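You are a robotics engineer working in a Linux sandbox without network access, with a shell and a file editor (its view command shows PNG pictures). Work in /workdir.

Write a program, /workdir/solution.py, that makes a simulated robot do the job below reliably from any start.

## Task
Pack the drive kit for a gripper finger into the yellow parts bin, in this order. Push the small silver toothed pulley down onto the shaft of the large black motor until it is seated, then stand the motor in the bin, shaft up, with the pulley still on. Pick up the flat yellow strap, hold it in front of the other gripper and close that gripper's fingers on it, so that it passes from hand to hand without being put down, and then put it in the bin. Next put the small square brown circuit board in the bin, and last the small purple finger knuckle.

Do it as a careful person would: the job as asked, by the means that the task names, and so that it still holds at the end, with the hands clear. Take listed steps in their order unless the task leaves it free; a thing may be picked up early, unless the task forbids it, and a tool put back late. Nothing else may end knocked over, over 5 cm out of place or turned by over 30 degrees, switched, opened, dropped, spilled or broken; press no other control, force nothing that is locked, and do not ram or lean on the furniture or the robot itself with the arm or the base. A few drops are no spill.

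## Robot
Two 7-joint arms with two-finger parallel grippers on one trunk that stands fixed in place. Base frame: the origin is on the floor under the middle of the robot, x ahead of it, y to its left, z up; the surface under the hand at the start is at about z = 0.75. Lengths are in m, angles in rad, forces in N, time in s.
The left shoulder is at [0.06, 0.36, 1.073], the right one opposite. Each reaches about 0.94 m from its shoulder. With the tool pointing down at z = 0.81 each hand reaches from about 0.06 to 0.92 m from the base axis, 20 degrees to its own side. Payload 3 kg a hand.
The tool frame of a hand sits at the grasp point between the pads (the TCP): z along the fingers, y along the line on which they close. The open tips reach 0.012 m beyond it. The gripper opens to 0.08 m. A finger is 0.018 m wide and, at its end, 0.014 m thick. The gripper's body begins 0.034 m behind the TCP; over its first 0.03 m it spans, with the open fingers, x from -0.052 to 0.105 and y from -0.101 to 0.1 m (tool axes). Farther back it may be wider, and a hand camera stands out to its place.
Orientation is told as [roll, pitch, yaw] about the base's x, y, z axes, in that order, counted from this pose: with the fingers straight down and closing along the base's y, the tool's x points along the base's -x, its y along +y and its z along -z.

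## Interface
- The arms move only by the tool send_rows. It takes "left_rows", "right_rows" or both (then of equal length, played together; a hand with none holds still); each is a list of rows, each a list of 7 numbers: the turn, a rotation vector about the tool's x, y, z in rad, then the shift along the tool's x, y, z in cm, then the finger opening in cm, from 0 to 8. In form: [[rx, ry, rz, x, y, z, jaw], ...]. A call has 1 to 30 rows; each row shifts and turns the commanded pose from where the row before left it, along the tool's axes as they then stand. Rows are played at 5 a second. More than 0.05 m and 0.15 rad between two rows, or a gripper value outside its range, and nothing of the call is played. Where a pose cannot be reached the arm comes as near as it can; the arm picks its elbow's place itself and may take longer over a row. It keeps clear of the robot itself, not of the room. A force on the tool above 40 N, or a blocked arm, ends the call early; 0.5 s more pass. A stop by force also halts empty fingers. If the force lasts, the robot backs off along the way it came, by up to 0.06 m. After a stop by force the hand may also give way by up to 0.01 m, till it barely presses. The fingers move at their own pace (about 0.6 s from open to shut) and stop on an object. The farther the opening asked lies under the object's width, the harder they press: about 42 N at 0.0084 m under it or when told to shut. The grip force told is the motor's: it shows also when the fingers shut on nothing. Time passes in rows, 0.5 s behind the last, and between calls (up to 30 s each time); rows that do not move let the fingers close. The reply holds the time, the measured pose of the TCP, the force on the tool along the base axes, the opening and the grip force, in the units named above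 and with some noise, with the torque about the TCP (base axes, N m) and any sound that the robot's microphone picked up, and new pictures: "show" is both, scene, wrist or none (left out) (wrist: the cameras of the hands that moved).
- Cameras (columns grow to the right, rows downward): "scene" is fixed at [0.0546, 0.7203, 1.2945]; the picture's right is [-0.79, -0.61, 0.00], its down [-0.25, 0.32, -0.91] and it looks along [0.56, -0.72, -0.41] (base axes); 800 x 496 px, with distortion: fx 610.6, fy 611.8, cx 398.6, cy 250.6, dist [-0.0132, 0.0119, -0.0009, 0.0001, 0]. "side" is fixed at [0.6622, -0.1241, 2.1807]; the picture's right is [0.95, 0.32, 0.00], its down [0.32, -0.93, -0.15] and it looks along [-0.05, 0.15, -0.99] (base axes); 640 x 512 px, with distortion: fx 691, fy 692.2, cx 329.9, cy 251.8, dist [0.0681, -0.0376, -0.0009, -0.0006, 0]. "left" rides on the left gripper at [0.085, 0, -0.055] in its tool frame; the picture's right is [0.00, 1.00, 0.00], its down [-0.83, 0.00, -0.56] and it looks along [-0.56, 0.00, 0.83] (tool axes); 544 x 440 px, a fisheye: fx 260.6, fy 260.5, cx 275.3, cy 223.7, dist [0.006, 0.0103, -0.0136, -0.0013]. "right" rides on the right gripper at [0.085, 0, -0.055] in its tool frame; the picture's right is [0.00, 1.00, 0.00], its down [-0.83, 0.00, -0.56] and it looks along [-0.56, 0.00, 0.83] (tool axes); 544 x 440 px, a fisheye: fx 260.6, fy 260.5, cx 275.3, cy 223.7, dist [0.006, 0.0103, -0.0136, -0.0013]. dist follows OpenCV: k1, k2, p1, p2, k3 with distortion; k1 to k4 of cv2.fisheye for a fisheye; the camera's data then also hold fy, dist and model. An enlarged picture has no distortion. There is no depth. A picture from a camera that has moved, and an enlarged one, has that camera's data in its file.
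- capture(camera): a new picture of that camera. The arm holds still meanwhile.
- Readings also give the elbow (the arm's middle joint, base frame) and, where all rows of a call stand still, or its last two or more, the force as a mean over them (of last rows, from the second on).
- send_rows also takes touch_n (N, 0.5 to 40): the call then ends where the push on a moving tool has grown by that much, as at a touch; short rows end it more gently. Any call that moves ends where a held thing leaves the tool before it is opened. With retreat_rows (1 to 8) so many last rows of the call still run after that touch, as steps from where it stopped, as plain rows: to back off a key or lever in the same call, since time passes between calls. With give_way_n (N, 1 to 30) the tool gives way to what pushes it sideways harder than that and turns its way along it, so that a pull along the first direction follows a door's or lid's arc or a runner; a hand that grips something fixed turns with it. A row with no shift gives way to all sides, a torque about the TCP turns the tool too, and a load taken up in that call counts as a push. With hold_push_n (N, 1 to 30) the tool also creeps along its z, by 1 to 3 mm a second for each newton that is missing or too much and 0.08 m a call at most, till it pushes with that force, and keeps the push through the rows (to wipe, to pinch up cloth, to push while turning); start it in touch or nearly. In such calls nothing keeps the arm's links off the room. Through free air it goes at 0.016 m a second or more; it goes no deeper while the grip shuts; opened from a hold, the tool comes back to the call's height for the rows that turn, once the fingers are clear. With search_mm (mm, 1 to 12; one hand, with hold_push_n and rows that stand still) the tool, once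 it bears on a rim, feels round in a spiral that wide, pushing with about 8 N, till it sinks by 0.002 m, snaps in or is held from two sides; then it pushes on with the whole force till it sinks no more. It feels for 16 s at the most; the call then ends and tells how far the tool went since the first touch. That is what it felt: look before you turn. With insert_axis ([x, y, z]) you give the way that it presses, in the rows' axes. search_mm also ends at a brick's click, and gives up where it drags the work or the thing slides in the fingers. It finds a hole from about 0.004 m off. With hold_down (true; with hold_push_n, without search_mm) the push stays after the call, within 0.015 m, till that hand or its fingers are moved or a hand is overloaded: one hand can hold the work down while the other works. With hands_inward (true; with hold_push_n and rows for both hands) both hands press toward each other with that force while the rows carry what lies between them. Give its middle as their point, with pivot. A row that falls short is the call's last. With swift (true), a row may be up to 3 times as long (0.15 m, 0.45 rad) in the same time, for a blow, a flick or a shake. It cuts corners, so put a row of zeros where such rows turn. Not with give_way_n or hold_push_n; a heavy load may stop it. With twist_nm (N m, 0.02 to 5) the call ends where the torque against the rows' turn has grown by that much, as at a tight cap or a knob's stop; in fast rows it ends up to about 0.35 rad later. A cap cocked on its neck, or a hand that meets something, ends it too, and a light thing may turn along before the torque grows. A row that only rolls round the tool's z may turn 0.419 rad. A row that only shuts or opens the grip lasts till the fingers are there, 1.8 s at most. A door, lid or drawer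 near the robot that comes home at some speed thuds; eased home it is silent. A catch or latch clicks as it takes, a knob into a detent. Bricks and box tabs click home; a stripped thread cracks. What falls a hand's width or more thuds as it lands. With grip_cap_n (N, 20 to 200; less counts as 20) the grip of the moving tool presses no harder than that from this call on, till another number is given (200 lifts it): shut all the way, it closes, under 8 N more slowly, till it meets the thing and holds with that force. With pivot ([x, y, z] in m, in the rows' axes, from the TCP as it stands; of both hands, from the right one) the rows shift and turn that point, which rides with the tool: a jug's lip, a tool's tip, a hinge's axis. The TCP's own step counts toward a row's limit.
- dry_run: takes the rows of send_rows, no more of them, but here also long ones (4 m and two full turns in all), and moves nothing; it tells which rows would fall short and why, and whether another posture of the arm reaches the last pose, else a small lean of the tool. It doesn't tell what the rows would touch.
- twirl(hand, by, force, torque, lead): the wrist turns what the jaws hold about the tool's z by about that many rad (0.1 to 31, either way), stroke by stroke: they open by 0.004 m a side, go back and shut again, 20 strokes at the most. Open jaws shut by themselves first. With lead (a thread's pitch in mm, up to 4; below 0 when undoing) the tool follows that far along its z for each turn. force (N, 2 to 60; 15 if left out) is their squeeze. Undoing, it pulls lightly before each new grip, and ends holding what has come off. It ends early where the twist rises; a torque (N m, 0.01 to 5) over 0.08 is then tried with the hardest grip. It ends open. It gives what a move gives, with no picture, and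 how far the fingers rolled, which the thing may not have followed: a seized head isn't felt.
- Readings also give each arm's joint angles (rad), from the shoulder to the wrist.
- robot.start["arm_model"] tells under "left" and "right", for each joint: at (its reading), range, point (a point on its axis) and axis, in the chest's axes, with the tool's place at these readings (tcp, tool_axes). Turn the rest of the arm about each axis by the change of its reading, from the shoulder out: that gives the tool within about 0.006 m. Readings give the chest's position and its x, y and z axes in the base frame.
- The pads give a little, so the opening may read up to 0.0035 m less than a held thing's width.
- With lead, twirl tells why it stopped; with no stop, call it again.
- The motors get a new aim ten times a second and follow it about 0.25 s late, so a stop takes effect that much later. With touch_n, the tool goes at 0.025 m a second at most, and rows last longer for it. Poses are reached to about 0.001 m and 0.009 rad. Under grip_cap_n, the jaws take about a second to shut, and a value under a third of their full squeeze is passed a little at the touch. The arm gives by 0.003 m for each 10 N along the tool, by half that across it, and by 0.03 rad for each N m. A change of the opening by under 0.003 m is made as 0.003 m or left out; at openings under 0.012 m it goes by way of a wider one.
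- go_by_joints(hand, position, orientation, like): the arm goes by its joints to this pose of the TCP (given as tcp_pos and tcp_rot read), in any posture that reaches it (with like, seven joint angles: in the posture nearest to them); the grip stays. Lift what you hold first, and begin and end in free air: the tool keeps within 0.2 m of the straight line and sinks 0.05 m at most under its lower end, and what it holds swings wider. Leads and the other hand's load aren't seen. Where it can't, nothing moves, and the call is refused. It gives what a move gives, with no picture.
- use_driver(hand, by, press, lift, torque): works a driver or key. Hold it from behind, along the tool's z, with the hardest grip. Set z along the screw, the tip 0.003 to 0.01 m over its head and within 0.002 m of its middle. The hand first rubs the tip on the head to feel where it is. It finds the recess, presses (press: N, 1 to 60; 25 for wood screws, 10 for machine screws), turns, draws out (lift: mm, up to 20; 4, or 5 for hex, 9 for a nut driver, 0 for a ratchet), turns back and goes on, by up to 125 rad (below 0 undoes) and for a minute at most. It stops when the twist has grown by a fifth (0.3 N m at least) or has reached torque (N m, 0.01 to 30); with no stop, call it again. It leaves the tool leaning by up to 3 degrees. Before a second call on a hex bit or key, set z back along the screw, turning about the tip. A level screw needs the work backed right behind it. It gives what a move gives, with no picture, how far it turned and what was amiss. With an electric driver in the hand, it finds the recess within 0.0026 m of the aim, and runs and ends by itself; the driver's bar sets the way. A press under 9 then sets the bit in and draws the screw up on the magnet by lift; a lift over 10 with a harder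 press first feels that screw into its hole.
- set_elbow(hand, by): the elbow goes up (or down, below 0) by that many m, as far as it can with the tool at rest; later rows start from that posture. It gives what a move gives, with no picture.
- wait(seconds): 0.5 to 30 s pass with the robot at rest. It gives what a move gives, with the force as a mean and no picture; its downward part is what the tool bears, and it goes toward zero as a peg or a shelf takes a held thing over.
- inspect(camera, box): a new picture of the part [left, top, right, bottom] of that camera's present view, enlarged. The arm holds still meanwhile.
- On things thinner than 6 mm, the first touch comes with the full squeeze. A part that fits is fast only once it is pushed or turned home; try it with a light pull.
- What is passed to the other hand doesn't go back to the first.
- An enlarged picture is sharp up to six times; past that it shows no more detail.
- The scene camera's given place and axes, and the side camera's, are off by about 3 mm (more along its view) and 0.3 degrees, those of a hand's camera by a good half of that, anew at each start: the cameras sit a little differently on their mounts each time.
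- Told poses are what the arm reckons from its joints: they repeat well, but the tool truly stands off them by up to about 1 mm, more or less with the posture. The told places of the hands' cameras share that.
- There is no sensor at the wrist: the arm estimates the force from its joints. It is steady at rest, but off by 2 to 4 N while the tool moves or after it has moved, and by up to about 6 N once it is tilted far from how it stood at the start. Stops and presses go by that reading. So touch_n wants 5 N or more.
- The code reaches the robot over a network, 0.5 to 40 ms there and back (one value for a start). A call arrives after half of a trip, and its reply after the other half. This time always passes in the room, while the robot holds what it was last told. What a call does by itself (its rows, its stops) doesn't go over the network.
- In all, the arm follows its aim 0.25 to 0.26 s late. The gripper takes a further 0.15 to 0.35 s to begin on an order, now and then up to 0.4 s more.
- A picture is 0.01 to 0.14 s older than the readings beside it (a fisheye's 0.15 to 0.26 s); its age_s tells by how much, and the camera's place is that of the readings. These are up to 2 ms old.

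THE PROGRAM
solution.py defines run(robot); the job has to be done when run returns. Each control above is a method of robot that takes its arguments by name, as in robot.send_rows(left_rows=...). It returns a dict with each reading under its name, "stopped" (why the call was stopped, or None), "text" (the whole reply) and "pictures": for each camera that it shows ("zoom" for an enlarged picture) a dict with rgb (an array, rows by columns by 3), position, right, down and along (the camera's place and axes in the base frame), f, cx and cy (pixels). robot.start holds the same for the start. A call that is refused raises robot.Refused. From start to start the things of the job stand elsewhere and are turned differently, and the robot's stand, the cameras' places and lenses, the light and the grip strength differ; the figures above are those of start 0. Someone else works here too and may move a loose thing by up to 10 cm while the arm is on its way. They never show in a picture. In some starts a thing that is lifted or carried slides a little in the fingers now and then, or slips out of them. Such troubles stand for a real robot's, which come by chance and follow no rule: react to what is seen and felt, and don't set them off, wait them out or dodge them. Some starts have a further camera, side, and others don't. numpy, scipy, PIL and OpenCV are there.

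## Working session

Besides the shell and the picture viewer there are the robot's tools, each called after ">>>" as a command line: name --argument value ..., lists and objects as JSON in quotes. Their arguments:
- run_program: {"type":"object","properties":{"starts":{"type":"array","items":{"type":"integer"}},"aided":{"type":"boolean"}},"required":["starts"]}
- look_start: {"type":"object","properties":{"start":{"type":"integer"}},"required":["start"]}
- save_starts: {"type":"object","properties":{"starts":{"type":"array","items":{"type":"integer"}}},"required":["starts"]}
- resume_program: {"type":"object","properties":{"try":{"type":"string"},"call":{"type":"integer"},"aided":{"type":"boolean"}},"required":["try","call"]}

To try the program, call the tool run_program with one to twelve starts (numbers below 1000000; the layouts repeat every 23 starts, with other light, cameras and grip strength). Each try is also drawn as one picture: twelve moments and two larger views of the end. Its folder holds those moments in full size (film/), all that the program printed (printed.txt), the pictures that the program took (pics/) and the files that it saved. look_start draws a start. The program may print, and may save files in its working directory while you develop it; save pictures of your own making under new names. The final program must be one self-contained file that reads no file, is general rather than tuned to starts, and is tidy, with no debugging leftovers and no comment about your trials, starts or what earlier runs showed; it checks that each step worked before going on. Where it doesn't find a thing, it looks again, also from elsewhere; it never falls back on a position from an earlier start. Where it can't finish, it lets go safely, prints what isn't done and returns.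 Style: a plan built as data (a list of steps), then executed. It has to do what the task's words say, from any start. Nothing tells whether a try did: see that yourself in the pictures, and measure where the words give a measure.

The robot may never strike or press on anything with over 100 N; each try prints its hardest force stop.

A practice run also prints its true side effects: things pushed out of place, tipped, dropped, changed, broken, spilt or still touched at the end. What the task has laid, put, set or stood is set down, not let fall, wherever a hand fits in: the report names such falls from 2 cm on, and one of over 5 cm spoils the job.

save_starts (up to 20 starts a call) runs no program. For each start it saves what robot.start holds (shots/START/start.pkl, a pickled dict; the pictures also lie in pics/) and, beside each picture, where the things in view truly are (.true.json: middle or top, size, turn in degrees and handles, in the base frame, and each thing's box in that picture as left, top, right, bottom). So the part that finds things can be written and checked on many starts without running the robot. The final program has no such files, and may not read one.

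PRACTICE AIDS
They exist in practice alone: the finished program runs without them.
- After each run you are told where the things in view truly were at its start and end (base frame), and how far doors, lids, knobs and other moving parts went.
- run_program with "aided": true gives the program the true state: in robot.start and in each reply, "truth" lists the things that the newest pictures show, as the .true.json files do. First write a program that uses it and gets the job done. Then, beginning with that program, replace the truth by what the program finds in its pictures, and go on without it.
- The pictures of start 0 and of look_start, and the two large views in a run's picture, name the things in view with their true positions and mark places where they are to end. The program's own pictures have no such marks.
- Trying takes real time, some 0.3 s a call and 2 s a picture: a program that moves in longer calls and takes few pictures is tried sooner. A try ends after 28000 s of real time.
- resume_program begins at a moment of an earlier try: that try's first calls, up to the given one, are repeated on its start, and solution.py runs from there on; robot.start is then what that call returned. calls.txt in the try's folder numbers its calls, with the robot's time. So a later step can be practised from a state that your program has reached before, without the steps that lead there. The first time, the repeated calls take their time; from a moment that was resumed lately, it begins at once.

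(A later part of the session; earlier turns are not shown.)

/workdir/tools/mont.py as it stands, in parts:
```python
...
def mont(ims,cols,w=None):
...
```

View /workdir/v/a.png

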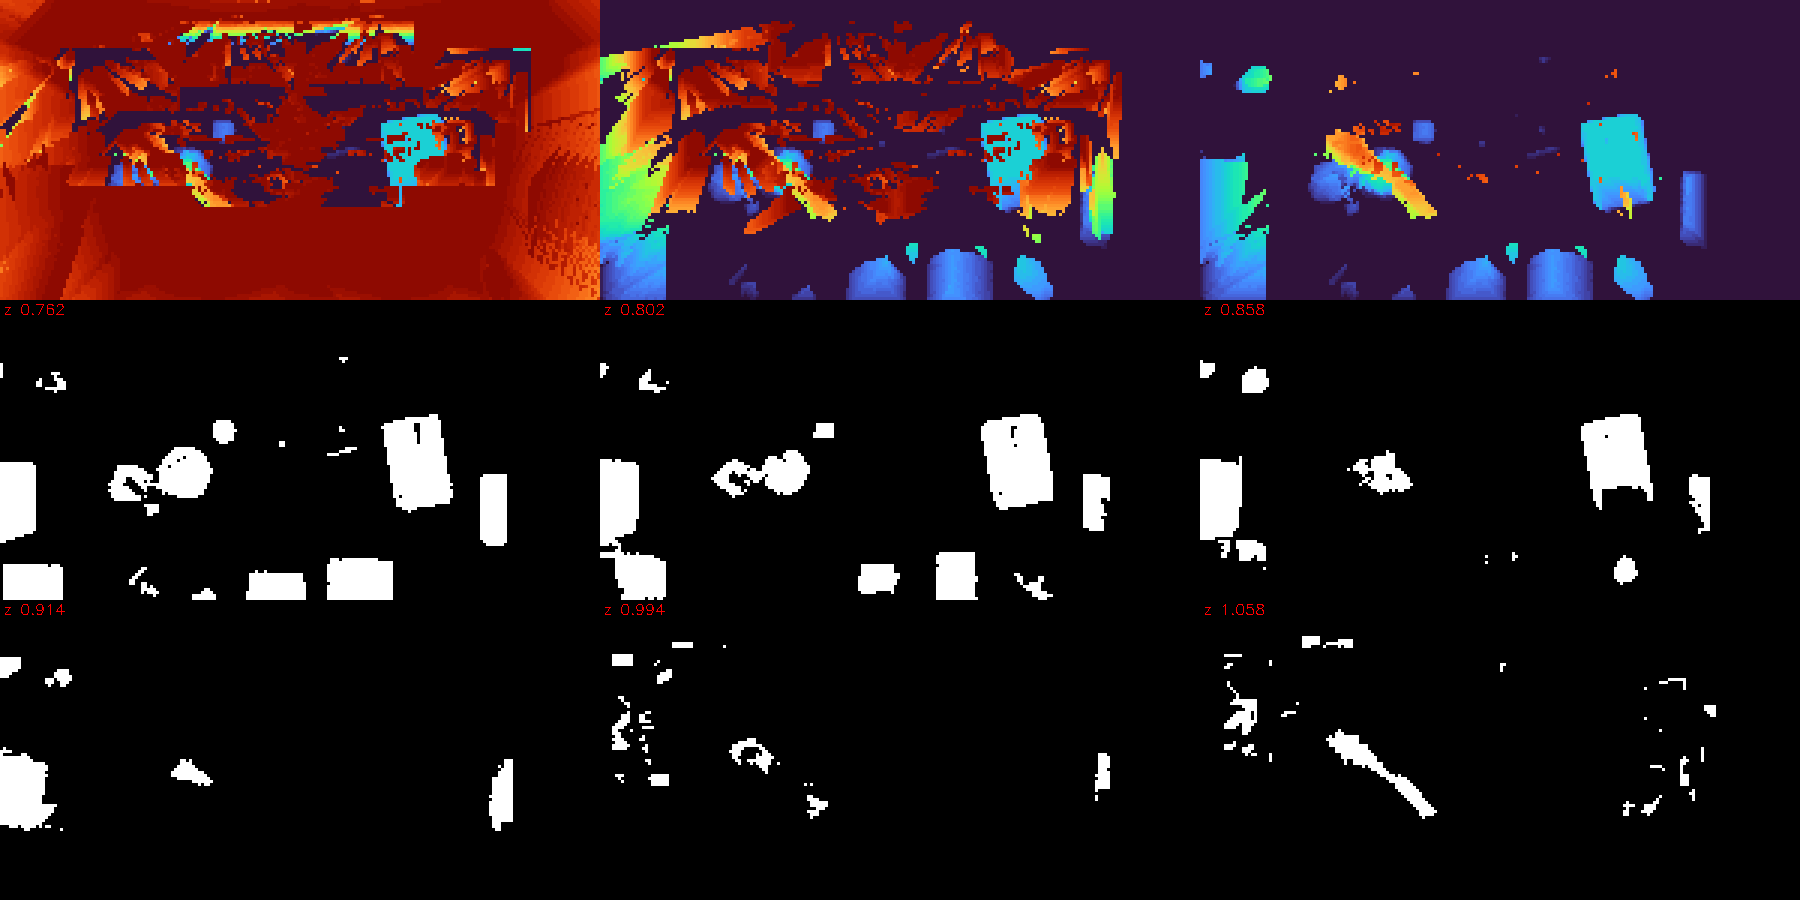

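```bash
cd /workdir; ls; ls runs shots | head -80; cat tools/explib.py
```

```text
pics
runs
shots
solution.py
start0
tools
v
runs:
003_start4
004_start4
005_start4
006_start4
007_start4
008_start100
008_start101
008_start102
008_start103
008_start104
008_start105

shots:
0
1
10
11
12
13
14
15
16
17
18
19
2
20
21
22
23
24
25
26
27
28
29
3
30
31
32
33
34
35
36
37
38
39
4
5
6
7
8
9
import numpy as np, cv2, os, sys, pickle, time
from scipy.spatial.transform import Rotation as Rot
R0=np.diag([-1.,1,-1])
def rpy2R(r): return Rot.from_euler('xyz',r).as_matrix()@R0
def R2rpy(R): return Rot.from_matrix(R@R0).as_euler('xyz')
def down(yaw,pitch=0,roll=0): return Rot.from_euler('z',yaw).as_matrix()@Rot.from_euler('y',pitch).as_matrix()@Rot.from_euler('x',roll).as_matrix()@R0
class X:
    def __init__(s,robot):
        s.r=robot; s.last=robot.start; s.jaw={h:min(0.08,robot.start[h+'_grip_width']) for h in('left','right')}; s.n=0; s.log=[]; s.cmd={h:s.pose(h) for h in s.jaw}
    def pose(s,h): return np.array(s.last[h+'_tcp_pos']),rpy2R(s.last[h+'_tcp_rot'])
    def rows(s,h,p,R,step=0.04,astep=0.13,jaw=None):
        p0,Ra=s.cmd[h]; p=np.array(p,float)
        rv=Rot.from_matrix(Ra.T@R).as_rotvec()
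        n=int(max(1,np.ceil(np.linalg.norm(p-p0)/step),np.ceil(np.linalg.norm(rv)/astep)))
        if jaw is not None: s.jaw[h]=jaw
        out=[];Rc=Ra
        for i in range(n):
            d=Rc.T@(p-p0)/n
            out.append([*map(float,rv/n),*map(float,d*100),float(s.jaw[h]*100)])
            Rc=Rc@Rot.from_rotvec(rv/n).as_matrix()
        return out
    def go(s,h,p,R,step=0.04,astep=0.13,jaw=None,**kw):
        rows=s.rows(h,p,R,step,astep,jaw)
        for i in range(0,len(rows),30):
            s.last=s.r.send_rows(**{h+'_rows':rows[i:i+30]},**kw)
            if s.last['stopped']: print('STOP',s.last['stopped']); break
        q,Q=s.pose(h); s.cmd[h]=(q,Q) if s.last['stopped'] or kw else (np.array(p,float),R)
        print(h,'t',s.last['time_s'],'err',np.round((q-p)*1000,1),np.round(Rot.from_matrix(Q@R.T).as_rotvec(),3),'F',s.last[h+'_force'],'w',s.last[h+'_grip_width'],'q',s.last[h+'_joint angles'])
        return s.last
    def wait(s,h,t=0.5):
        s.last=s.r.wait(seconds=t); q,Q=s.pose(h); p,R=s.cmd[h]
        print(' wait',h,'p',q,'err',np.round((q-p)*1000,1),np.round(Rot.from_matrix(Q@R.T).as_rotvec(),3),'F',s.last[h+'_force'],'w',s.last[h+'_grip_width'],s.last[h+'_grasp_force'])
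    def grip(s,h,w,**kw):
        s.jaw[h]=w; s.last=s.r.send_rows(**{h+'_rows':[[0,0,0,0,0,0,w*100]]},**kw); print(' grip',h,s.last['time_s'],s.last[h+'_grip_width'],s.last[h+'_grasp_force'],s.last['stopped'])
    def at(s,h,P,half,tag=''):
        pic=dict(s.r.start['pictures'][h])
        if h in s.jaw:
            q,Q=s.pose(h); pic.update(position=q+Q@[.085,0,-.055],right=Q@[0,1,0],down=Q@[-.827,0,-.562],along=Q@[-.562,0,.827])
        u,v=project(pic,np.array(P)); return s.zoom(h,[u-half,v-half,u+half,v+half],tag)
    def keep(s,rep,tag):
        rep['state']={k:v for k,v in s.last.items() if k not in('pictures','truth')}; s.log.append((tag,rep)); pickle.dump(s.log,open('log.pkl','wb'))
        return rep
    def cap(s,cam,tag=''):
        rep=s.r.capture(camera=cam); return s.keep(rep,tag)
    def zoom(s,cam,box,tag=''):
        H,W=s.r.start['pictures'][cam]['rgb'].shape[:2]; box=np.clip(box,0,[W,H,W,H])
        rep=s.r.inspect(camera=cam,box=[int(b) for b in box]); return s.keep(rep,tag)
def project(pic,P):
    P=np.asarray(P,float); d=P-pic['position']
    x,y,z=d@pic['right'],d@pic['down'],d@pic['along']
    k=pic.get('dist'); m=pic.get('model')
    if m=='fisheye':
        r=np.hypot(x,y); th=np.arctan2(r,z); t2=th*th
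        s=th*(1+t2*(k[0]+t2*(k[1]+t2*(k[2]+t2*k[3]))))/np.maximum(r,1e-12); u,v=x*s,y*s
    else:
        u,v=x/z,y/z
        if m=='radial':
            r2=u*u+v*v; g=1+r2*(k[0]+r2*(k[1]+r2*k[4]))
            u,v=u*g+2*k[2]*u*v+k[3]*(r2+2*u*u),v*g+k[2]*(r2+2*v*v)+2*k[3]*u*v
    return np.stack([pic['cx']+pic['f']*u,pic['cy']+pic.get('fy',pic['f'])*v],-1)
def rays(pic,uv):
    uv=np.asarray(uv,float); x=(uv[...,0]-pic['cx'])/pic['f']; y=(uv[...,1]-pic['cy'])/pic.get('fy',pic['f'])
    z=np.ones_like(x)
    if pic.get('model')=='fisheye':
        k=pic['dist']; rd=np.hypot(x,y); th=rd.copy()
        for _ in range(8):
            t2=th*th; th=rd/(1+t2*(k[0]+t2*(k[1]+t2*(k[2]+t2*k[3]))))
        s=np.sin(th)/np.maximum(rd,1e-12); x,y,z=x*s,y*s,np.cos(th)
    d=x[...,None]*pic['right']+y[...,None]*pic['down']+z[...,None]*pic['along']
    return d/np.linalg.norm(d,axis=-1,keepdims=True)
def onplane(pic,uv,z):
    d=rays(pic,uv); return pic['position']+d*((z-pic['position'][2])/d[...,2])[...,None]
def tr(rep,*names):
    for t in rep.get('truth',[]):
        if any(n==t['name'].split()[-1] for n in names): print('   T',t['name'][-8:],[v for k,v in t.items() if k in('centre','yaw','tilt','foot_top_z')])
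```

```bash
cd /workdir; cat tools/fit.py; echo ------; cat tools/c2.py; echo ------; cat tools/summ.py; echo -----; cat solution.py; echo ----; cat tools/mont.py
```

```text
import sys; sys.path.insert(0,'/workdir/tools')
from explib import *
import itertools
from scipy.optimize import differential_evolution
def shell(corners,step=0.004):
    c=np.array(corners,float).reshape(2,2,2,3)
    n=[max(2,int(np.ceil(np.linalg.norm(np.diff(c,axis=a),axis=-1).max()/step))+1) for a in range(3)]
    g=np.stack(np.meshgrid(*[np.linspace(0,1,k) for k in n],indexing='ij'),-1).reshape(-1,3)
    g=g[((g==0)|(g==1)).any(1)]
    w=[np.stack([1-g[:,a],g[:,a]],1) for a in range(3)]
    return np.einsum('ni,nj,nk,ijkd->nd',*w,c)
def box(lo,hi,step=0.004): return shell(list(itertools.product(*zip(lo,hi))),step)
al=np.array([-.56,0,.83]);dn=np.array([-.83,0,-.56]);rt=np.array([0,1.,0])
def hand(w,step=0.005):
    P=[shell([[sx*(0.020 if z>-.05 else 0.0316),y,z] for sx in(-1,1) for y in(-.104,.101) for z in(-.034,-.1)],step)]
    P.append(box([-.014,-.104,-.127],[.014,-.04,-.1],step))
    P.append(box([-.052,-.018,-.097],[-.03,.018,-.055],step))
    P.append(np.array([.085,0,-.055])-al*0.015+box([-.0135]*3,[.0135]*3,0.003)@np.array([al,dn,rt]))
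    P.append(shell([[x,y,z+dz] for x,z in((.025,-.108),(.085,-.076)) for y in(-.005,.005) for dz in(-.006,.006)],0.003))
    P.append(box([-.043,0,-.152],[.043,.092,-.1],step))
    a=np.linspace(0,2*np.pi,48,endpoint=False)
    P.append(np.array([[.046*np.cos(t),.046*np.sin(t),z] for t in a for z in np.arange(-.1,-.22,-step)]))
    for s in(-1,1):
        P.append(box([-.009,s*w/2,-.008],[.009,s*(w/2+.014),.012],0.004))
        P.append(box([-.0105,s*w/2,-.034],[.0105,s*(w/2+.026),-.015],0.005))
    return np.vstack(P)
BIN=[([-.075,-.1175,0],[-.0695,.1175,.125]),([.0695,-.1175,0],[.075,.1175,.125]),([-.075,.112,0],[.075,.1175,.125]),([-.075,.101,.108],[.075,.1175,.125]),([-.075,-.1175,0],[.075,-.111,.072]),([-.075,-.1175,0],[-.061,-.111,.125]),([.061,-.1175,0],[.075,-.111,.125]),([-1,-1,-1],[1,1,.004])]
def sdf(P,B):
    d=np.full(len(P),9.)
    for lo,hi in B:
        q=np.maximum(np.array(lo)-P,P-np.array(hi)); d=np.minimum(d,np.linalg.norm(np.maximum(q,0),axis=1)+np.minimum(q.max(1),0))
    return d
if __name__=='__main__':
  for name,w,z,free in [('motor',0.07,0.049,0),('motor',0.07,0.045,0),('small',0.044,0.05,1),('small',0.044,0.04,1),('small',0.044,0.035,1),('small',0.044,0.03,1),('small',0.044,0.022,1)]:
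    H=hand(w,0.007)
    for yaw0 in (0,np.pi):
        def cost(v):
            R=down(yaw0+v[2],v[3],v[4]*free); p=np.array([v[0],v[1],z]); P=H@R.T+p
            P=P[P[:,2]<.15]
            c=sdf(P,BIN).min()
            if not free: c=min(c,0.0695-abs(v[0])-0.0285*(abs(np.cos(v[2]))+abs(np.sin(v[2]))*.8))
            return -c
        r=differential_evolution(cost,[(-.06,.06),(-.1,.09),(-.9,.9),(-1,0.1),(-.7,.7)],popsize=12,maxiter=60,seed=1,polish=False,tol=1e-3)
        print(name,z,'clear',round(-r.fun*1000,1),np.round(r.x[:2],3),np.round(np.degrees(r.x[2:]+[yaw0,0,0])),flush=True)
------
import sys; sys.path.insert(0,'/workdir/tools')
from explib import *; from mont import mont; from summ import truth
from scipy import ndimage as ndi
def chroma(rgb):
    l=np.log(cv2.GaussianBlur(rgb.astype(np.float32),(0,0),0.7)+4); return np.stack([l[...,0]-l[...,1],l[...,2]-l[...,1],l[...,1]],-1)
def rel(p):
    F=chroma(p['rgb']); m=(F[...,0]>.17)&(F[...,2]>4.2)&(F[...,1]>-.85)&(F[...,1]<-.45); return F-np.median(F[m],0)
run=sys.argv[1]
L=[list(r['pictures'].values())[0] for t,r in pickle.load(open(f'runs/{run}/log.pkl','rb')) if t!='pulley']
C=0.008; lo=np.array([.25,-.8,.754]); shape=(100,200,58)
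G=(np.indices(shape).reshape(3,-1).T*C+lo).astype(np.float32)
free=np.zeros(len(G),bool); seen=np.zeros(len(G),int)
t0=time.time()
W=[]
bench=np.zeros((260,440),int)
B=np.stack(np.meshgrid(np.arange(260)*.005+.1,np.arange(440)*.005-1.2,[.75],indexing='ij'),-1)[:,:,0]
for p in L:
    F=rel(p); wood=(abs(F[...,0])<.085)&(abs(F[...,1])<.25)&(F[...,2]>-.9); yellow=(F[...,1]<-.3)&(abs(F[...,0])<.2)&(F[...,2]>-1)
    W.append((wood,yellow)); uv=project(p,B).astype(np.float32); bench+=cv2.remap((wood).astype(np.uint8),uv[...,0],uv[...,1],cv2.INTER_NEAREST)
for p,(wood,yellow) in zip(L,W):
    idx=np.nonzero(~free)[0]; P=G[idx]; uv=project(p,P); d=np.linalg.norm(P-p['position'],axis=1)
    ok=(uv[:,0]>=0)&(uv[:,0]<543)&(uv[:,1]>=0)&(uv[:,1]<439)&(P[:,2]<p['position'][2]-.03)
    idx,P,uv,d=idx[ok],P[ok],uv[ok].round().astype(int),d[ok]
    D1=cv2.distanceTransform(wood.astype(np.uint8),cv2.DIST_L2,3); D2=cv2.distanceTransform((wood|yellow).astype(np.uint8),cv2.DIST_L2,3)
    r=np.maximum(0.5*C*p['f']/d,1.5)
    free[idx]|=np.where(P[:,2]>.885,D2[uv[:,1],uv[:,0]],D1[uv[:,1],uv[:,0]])>r
    g=p['position']+(P-p['position'])*((.75-p['position'][2])/(P[:,2]-p['position'][2]))[:,None]
    seen[idx]+=(g[:,0]>float(sys.argv[2]))&(g[:,0]<1.1)&(g[:,1]<.55)&(g[:,1]>-.9)&(uv[:,1]<288)
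print(time.time()-t0)
occ=(~free).reshape(shape); seen=seen.reshape(shape)
ims=[]
for o in (occ,occ&(seen>=1),occ&(seen>=3)):
    h=np.where(o.any(2),shape[2]-np.argmax(o[:,:,::-1],2),0)
    ims.append(cv2.resize(cv2.applyColorMap((h*4.3).astype(np.uint8),cv2.COLORMAP_TURBO),None,fx=3,fy=3,interpolation=0))
o=occ&(seen>=1)
for k in (1,6,13,20,30,38):
    im=cv2.resize((o[:,:,k]*255).astype(np.uint8),None,fx=3,fy=3,interpolation=0); im=cv2.cvtColor(im,8); cv2.putText(im,f'z {lo[2]+k*C:.3f}',(3,14),0,.5,(0,0,255)); ims.append(im)
cv2.imwrite('v/a.png',mont(ims,3))
------
import pickle,json,glob,sys,numpy as np
def truth(s):
    T={}
    for f in sorted(glob.glob(f'shots/{s}/pics/*.true.json')):
        for t in json.load(open(f))['things']: T.setdefault(t['name'],t)
    return T
if __name__=='__main__':
  names=set()
  for s in range(40):
    T=truth(s); names|=set(T)
    st=pickle.load(open(f'shots/{s}/start.pkl','rb'))
    def g(n):
        t=T.get(n)
        if not t: return '-'
        c=t['centre']; return f"{c[0]:.3f},{c[1]:+.3f},{c[2]:.3f}/{t.get('yaw',0):+4.0f}"
    print(s,'mot',g('large stepper motor'),'bin',g('parts bin'),'str',g('yellow motor strap'),'brd',g('brown prototype board'),'kn',g('small purple finger knuckle'),'tt',g('boom turntable')[:13],'head',g('camera head')[:19], list(st['pictures']).count('side'))
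  print(names)
  for n in ['large stepper motor','parts bin','yellow motor strap','brown prototype board','small purple finger knuckle']:
    print(n,{tuple(truth(s)[n]['size']) for s in range(40) if n in truth(s)})
  for s in range(40):
    st=pickle.load(open(f'shots/{s}/start.pkl','rb'))
    print(s,st['left_tcp_pos'],st['left_tcp_rot'],st['right_tcp_pos'],st['right_tcp_rot'],st['chest position'],st['pictures']['scene']['position'],st['pictures']['scene']['f'],st['pictures']['left']['f'],st['pictures']['left']['rgb'].shape)
-----
import sys; sys.path.insert(0,'/workdir/tools')
from explib import *
d=np.radians
def run(robot):
    x=X(robot)
    def both(goal):
        rr={h:x.rows(h,*goal[h]) for h in goal}; n=max(len(r) for r in rr.values())+2
        for h in rr: rr[h]+= [[0]*6+[8]]*(n-len(rr[h])); x.cmd[h]=(np.array(goal[h][0],float),goal[h][1])
        x.last=robot.send_rows(**{h+'_rows':rr[h] for h in rr})
        print(x.last['stopped'],[np.round(np.linalg.norm(x.pose(h)[0]-goal[h][0])*1000) for h in goal],x.last['right_joint angles'])
    for h in('left','right'): x.cap(h,'start')
    both({h:([*x.pose(h)[0][:2],1.26],down(0)) for h in('left','right')})
    for px,py,pz,yaw in [(.36,.2,1.28,0),(.45,.6,1.28,0),(.64,.42,1.28,45),(.66,.18,1.26,100),(.66,.17,1.26,180),(.5,.2,1.3,90),(.56,.17,1.22,0)]:
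        both({h:([px,s*py,pz],down(-s*d(yaw))) for h,s in(('left',1),('right',-1))})
        for h in('left','right'): x.cap(h,'survey')
    x.zoom('right',[250,100,400,230],'pulley')
----
import sys,cv2,numpy as np
def mont(ims,cols,w=None):
    h=max(i.shape[0] for i in ims); W=max(i.shape[1] for i in ims)
    rows=(len(ims)+cols-1)//cols
    o=np.zeros((rows*h,cols*W,3),np.uint8)
    for k,i in enumerate(ims):
        if i.ndim==2: i=cv2.cvtColor(i,cv2.COLOR_GRAY2BGR)
        o[k//cols*h:k//cols*h+i.shape[0],k%cols*W:k%cols*W+i.shape[1]]=i
    if w: o=cv2.resize(o,(w,int(o.shape[0]*w/o.shape[1])),interpolation=cv2.INTER_AREA)
    return o
if __name__=='__main__':
    out,cols,w=sys.argv[1],int(sys.argv[2]),int(sys.argv[3])
    ims=[]
    for f in sys.argv[4:]:
        i=cv2.imread(f); cv2.putText(i,f[-32:],(3,14),0,0.5,(0,0,255),1); ims.append(i)
    cv2.imwrite(out,mont(ims,cols,w or None))
```

```bash
cd /workdir; python tools/summ.py 2>/dev/null | head -23 | cut -c1-220; python - <<'E'
import sys; sys.path.insert(0,'tools')
from explib import *; from mont import mont
L=[list(r['pictures'].values())[0] for t,r in pickle.load(open('runs/008_start103/log.pkl','rb'))]
cv2.imwrite('v/a.png',mont([p['rgb'][:,:,::-1] for p in L[:16]],4,1900))
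import json
print(json.dumps(json.load(open('shots/0/pics/000_scene.true.json'))['things'][:3]))
print({k:v for k,v in L[0].items() if k!='rgb'})
E
```

```text
0 mot 0.773,-0.031,0.775/+175 bin 0.687,+0.218,0.812/-155 str 0.627,-0.178,0.752/ +31 brd 0.719,-0.204,0.752/ +22 kn 0.514,+0.197,0.756/-119 tt 0.757,-0.299, head 0.843,-0.214,1.034/ 1
1 mot 0.466,-0.205,0.775/ +20 bin 0.732,+0.146,0.812/-118 str 0.596,-0.195,0.752/ +56 brd 0.712,-0.149,0.752/ +44 kn 0.720,+0.351,0.756/-163 tt 0.757,-0.299, head 0.843,-0.214,1.034/ 1
2 mot 0.551,-0.307,0.775/+141 bin 0.786,+0.012,0.812/-158 str 0.714,-0.262,0.752/+121 brd 0.528,-0.194,0.752/ -99 kn 0.793,+0.209,0.756/+103 tt 0.807,-0.399, head 0.893,-0.314,1.034/ 1
3 mot 0.702,-0.307,0.775/+105 bin 0.735,+0.159,0.812/  -9 str 0.666,-0.214,0.752/+143 brd 0.683,-0.037,0.752/  -1 kn 0.562,-0.010,0.756/+139 tt 0.757,-0.399, head 0.843,-0.313,1.034/ 1
4 mot 0.553,-0.136,0.775/-130 bin 0.645,+0.244,0.812/ +31 str 0.596,-0.025,0.752/  +8 brd 0.710,-0.117,0.752/-122 kn 0.442,+0.053,0.756/-135 tt - head 0.793,-0.263,1.034/ 1
5 mot 0.750,-0.036,0.775/-149 bin 0.732,+0.162,0.812/  -5 str 0.642,-0.237,0.752/-159 brd 0.562,+0.125,0.752/-171 kn 0.492,+0.444,0.756/-179 tt 0.757,-0.299, head 0.843,-0.214,1.034/ 1
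6 mot 0.568,-0.266,0.775/-107 bin 0.728,+0.113,0.812/ -38 str 0.649,-0.250,0.752/-102 brd 0.730,-0.083,0.752/ -68 kn 0.679,+0.362,0.756/ +89 tt 0.757,-0.349, head 0.843,-0.264,1.034/ 1
7 mot 0.598,-0.119,0.775/+106 bin 0.649,+0.220,0.812/ -84 str 0.480,-0.141,0.752/+145 brd 0.615,+0.011,0.752/-131 kn 0.576,+0.379,0.756/ +80 tt 0.707,-0.299, head 0.793,-0.213,1.034/ 1
8 mot 0.692,-0.221,0.775/+176 bin 0.706,+0.153,0.812/ -14 str 0.644,-0.159,0.752/+179 brd 0.571,-0.351,0.752/+163 kn 0.451,+0.240,0.756/ -29 tt 0.757,-0.349, head 0.843,-0.264,1.034/ 1
9 mot 0.531,-0.171,0.775/  +9 bin 0.772,+0.112,0.812/ -99 str 0.673,-0.245,0.752/  -3 brd 0.807,-0.097,0.752/-116 kn 0.457,+0.126,0.756/+100 tt 0.757,-0.399, head 0.843,-0.313,1.034/ 1
10 mot 0.682,-0.243,0.775/+166 bin 0.717,+0.092,0.812/ +69 str 0.685,-0.096,0.752/ +93 brd 0.529,-0.145,0.752/-163 kn 0.520,+0.072,0.756/+139 tt 0.707,-0.399, head 0.793,-0.313,1.034/ 1
11 mot 0.600,-0.206,0.775/  +3 bin 0.676,+0.311,0.812/+100 str 0.652,+0.113,0.752/+106 brd 0.401,+0.117,0.752/-132 kn 0.594,+0.111,0.756/-143 tt - head 0.793,-0.214,1.034/ 1
12 mot 0.511,-0.259,0.775/ -76 bin 0.691,+0.190,0.812/-150 str 0.578,-0.162,0.752/ +83 brd 0.449,+0.150,0.752/ +86 kn 0.522,+0.291,0.756/+154 tt - head 0.843,-0.264,1.034/ 1
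13 mot 0.580,-0.007,0.775/+140 bin 0.649,+0.207,0.812/+163 str 0.517,-0.212,0.752/ -26 brd 0.661,-0.169,0.752/ -25 kn 0.409,+0.401,0.756/ -62 tt 0.707,-0.349, head 0.793,-0.263,1.034/ 1
14 mot 0.643,-0.356,0.775/+136 bin 0.756,+0.159,0.812/ -92 str 0.613,-0.225,0.752/ -88 brd 0.464,-0.111,0.752/+116 kn 0.652,+0.015,0.756/+113 tt 0.757,-0.399, head 0.843,-0.313,1.034/ 1
15 mot 0.578,-0.156,0.775/ +91 bin 0.651,+0.060,0.812/ -19 str 0.470,-0.176,0.752/  -5 brd 0.537,-0.234,0.752/ -48 kn 0.571,+0.354,0.756/ +36 tt - head 0.793,-0.314,1.034/ 1
16 mot 0.618,-0.299,0.775/ +33 bin 0.683,+0.166,0.812/ +67 str 0.565,-0.166,0.752/+100 brd 0.547,-0.055,0.752/ -51 kn 0.445,-0.017,0.756/-125 tt - head 0.793,-0.313,1.034/ 1
17 mot 0.712,-0.081,0.775/ -48 bin 0.665,+0.126,0.812/  -2 str 0.595,-0.130,0.752/ +30 brd 0.510,-0.064,0.752/+166 kn 0.428,+0.037,0.756/ +15 tt 0.707,-0.299, head 0.793,-0.213,1.034/ 1
18 mot 0.413,-0.073,0.775/ +66 bin 0.657,+0.046,0.812/ -55 str 0.572,-0.170,0.752/-114 brd 0.596,-0.372,0.752/-127 kn 0.663,+0.294,0.756/+174 tt 0.707,-0.399, head 0.793,-0.313,1.034/ 1
19 mot 0.514,-0.274,0.775/ -96 bin 0.749,+0.189,0.812/ -90 str 0.680,-0.174,0.752/ +87 brd 0.752,-0.073,0.752/ +71 kn 0.703,-0.017,0.756/+170 tt 0.807,-0.399, head 0.893,-0.313,1.034/ 1
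20 mot 0.514,-0.199,0.775/ -45 bin 0.704,+0.177,0.812/-137 str 0.574,-0.090,0.752/+158 brd 0.447,+0.013,0.752/ +75 kn 0.598,-0.003,0.756/-179 tt 0.757,-0.299, head 0.843,-0.213,1.034/ 1
21 mot 0.582,-0.030,0.775/+171 bin 0.657,+0.176,0.812/ -72 str 0.649,-0.151,0.752/  -6 brd 0.500,-0.224,0.752/+137 kn 0.492,+0.374,0.756/ -48 tt 0.707,-0.349, head 0.793,-0.264,1.034/ 1
22 mot 0.613,+0.051,0.775/  +9 bin 0.745,+0.125,0.812/  +2 str 0.561,-0.230,0.752/-100 brd 0.454,+0.084,0.752/ +74 kn 0.398,+0.303,0.756/ -90 tt 0.707,-0.299, head 0.793,-0.213,1.034/ 1
[{"name": "large stepper motor shaft", "centre": [0.777, -0.031, 0.809], "moves": "turns", "axis": [0.0, 0.0, 1.0], "pivot": [0.777, -0.031, 0.801], "now": 0.0, "shut_open": [0.0, 360.0], "box": [335, 260, 340, 269]}, {"name": "large stepper motor", "centre": [0.773, -0.031, 0.775], "size": [0.066, 0.057, 0.051], "yaw": 175.0, "tilt": 0, "foot_top_z": [0.75, 0.801], "box": [324, 262, 357, 301]}, {"name": "spares bin", "top": [0.687, 0.218, 0.754], "size": [0.136, 0.221], "yaw": -155.0}]
{'position': array([0.3971, 0.2698, 1.1835]), 'right': array([-2.e-04,  1.e+00, -3.e-04]), 'down': array([8.266e-01, 4.000e-04, 5.629e-01]), 'along': array([ 5.629e-01, -1.000e-04, -8.266e-01]), 'f': 260.6, 'cx': 275.3, 'cy': 223.7, 'fy': 260.5, 'dist': array([ 0.006 ,  0.0103, -0.0136, -0.0013]), 'model': 'fisheye', 'age_s': 0.213}
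```

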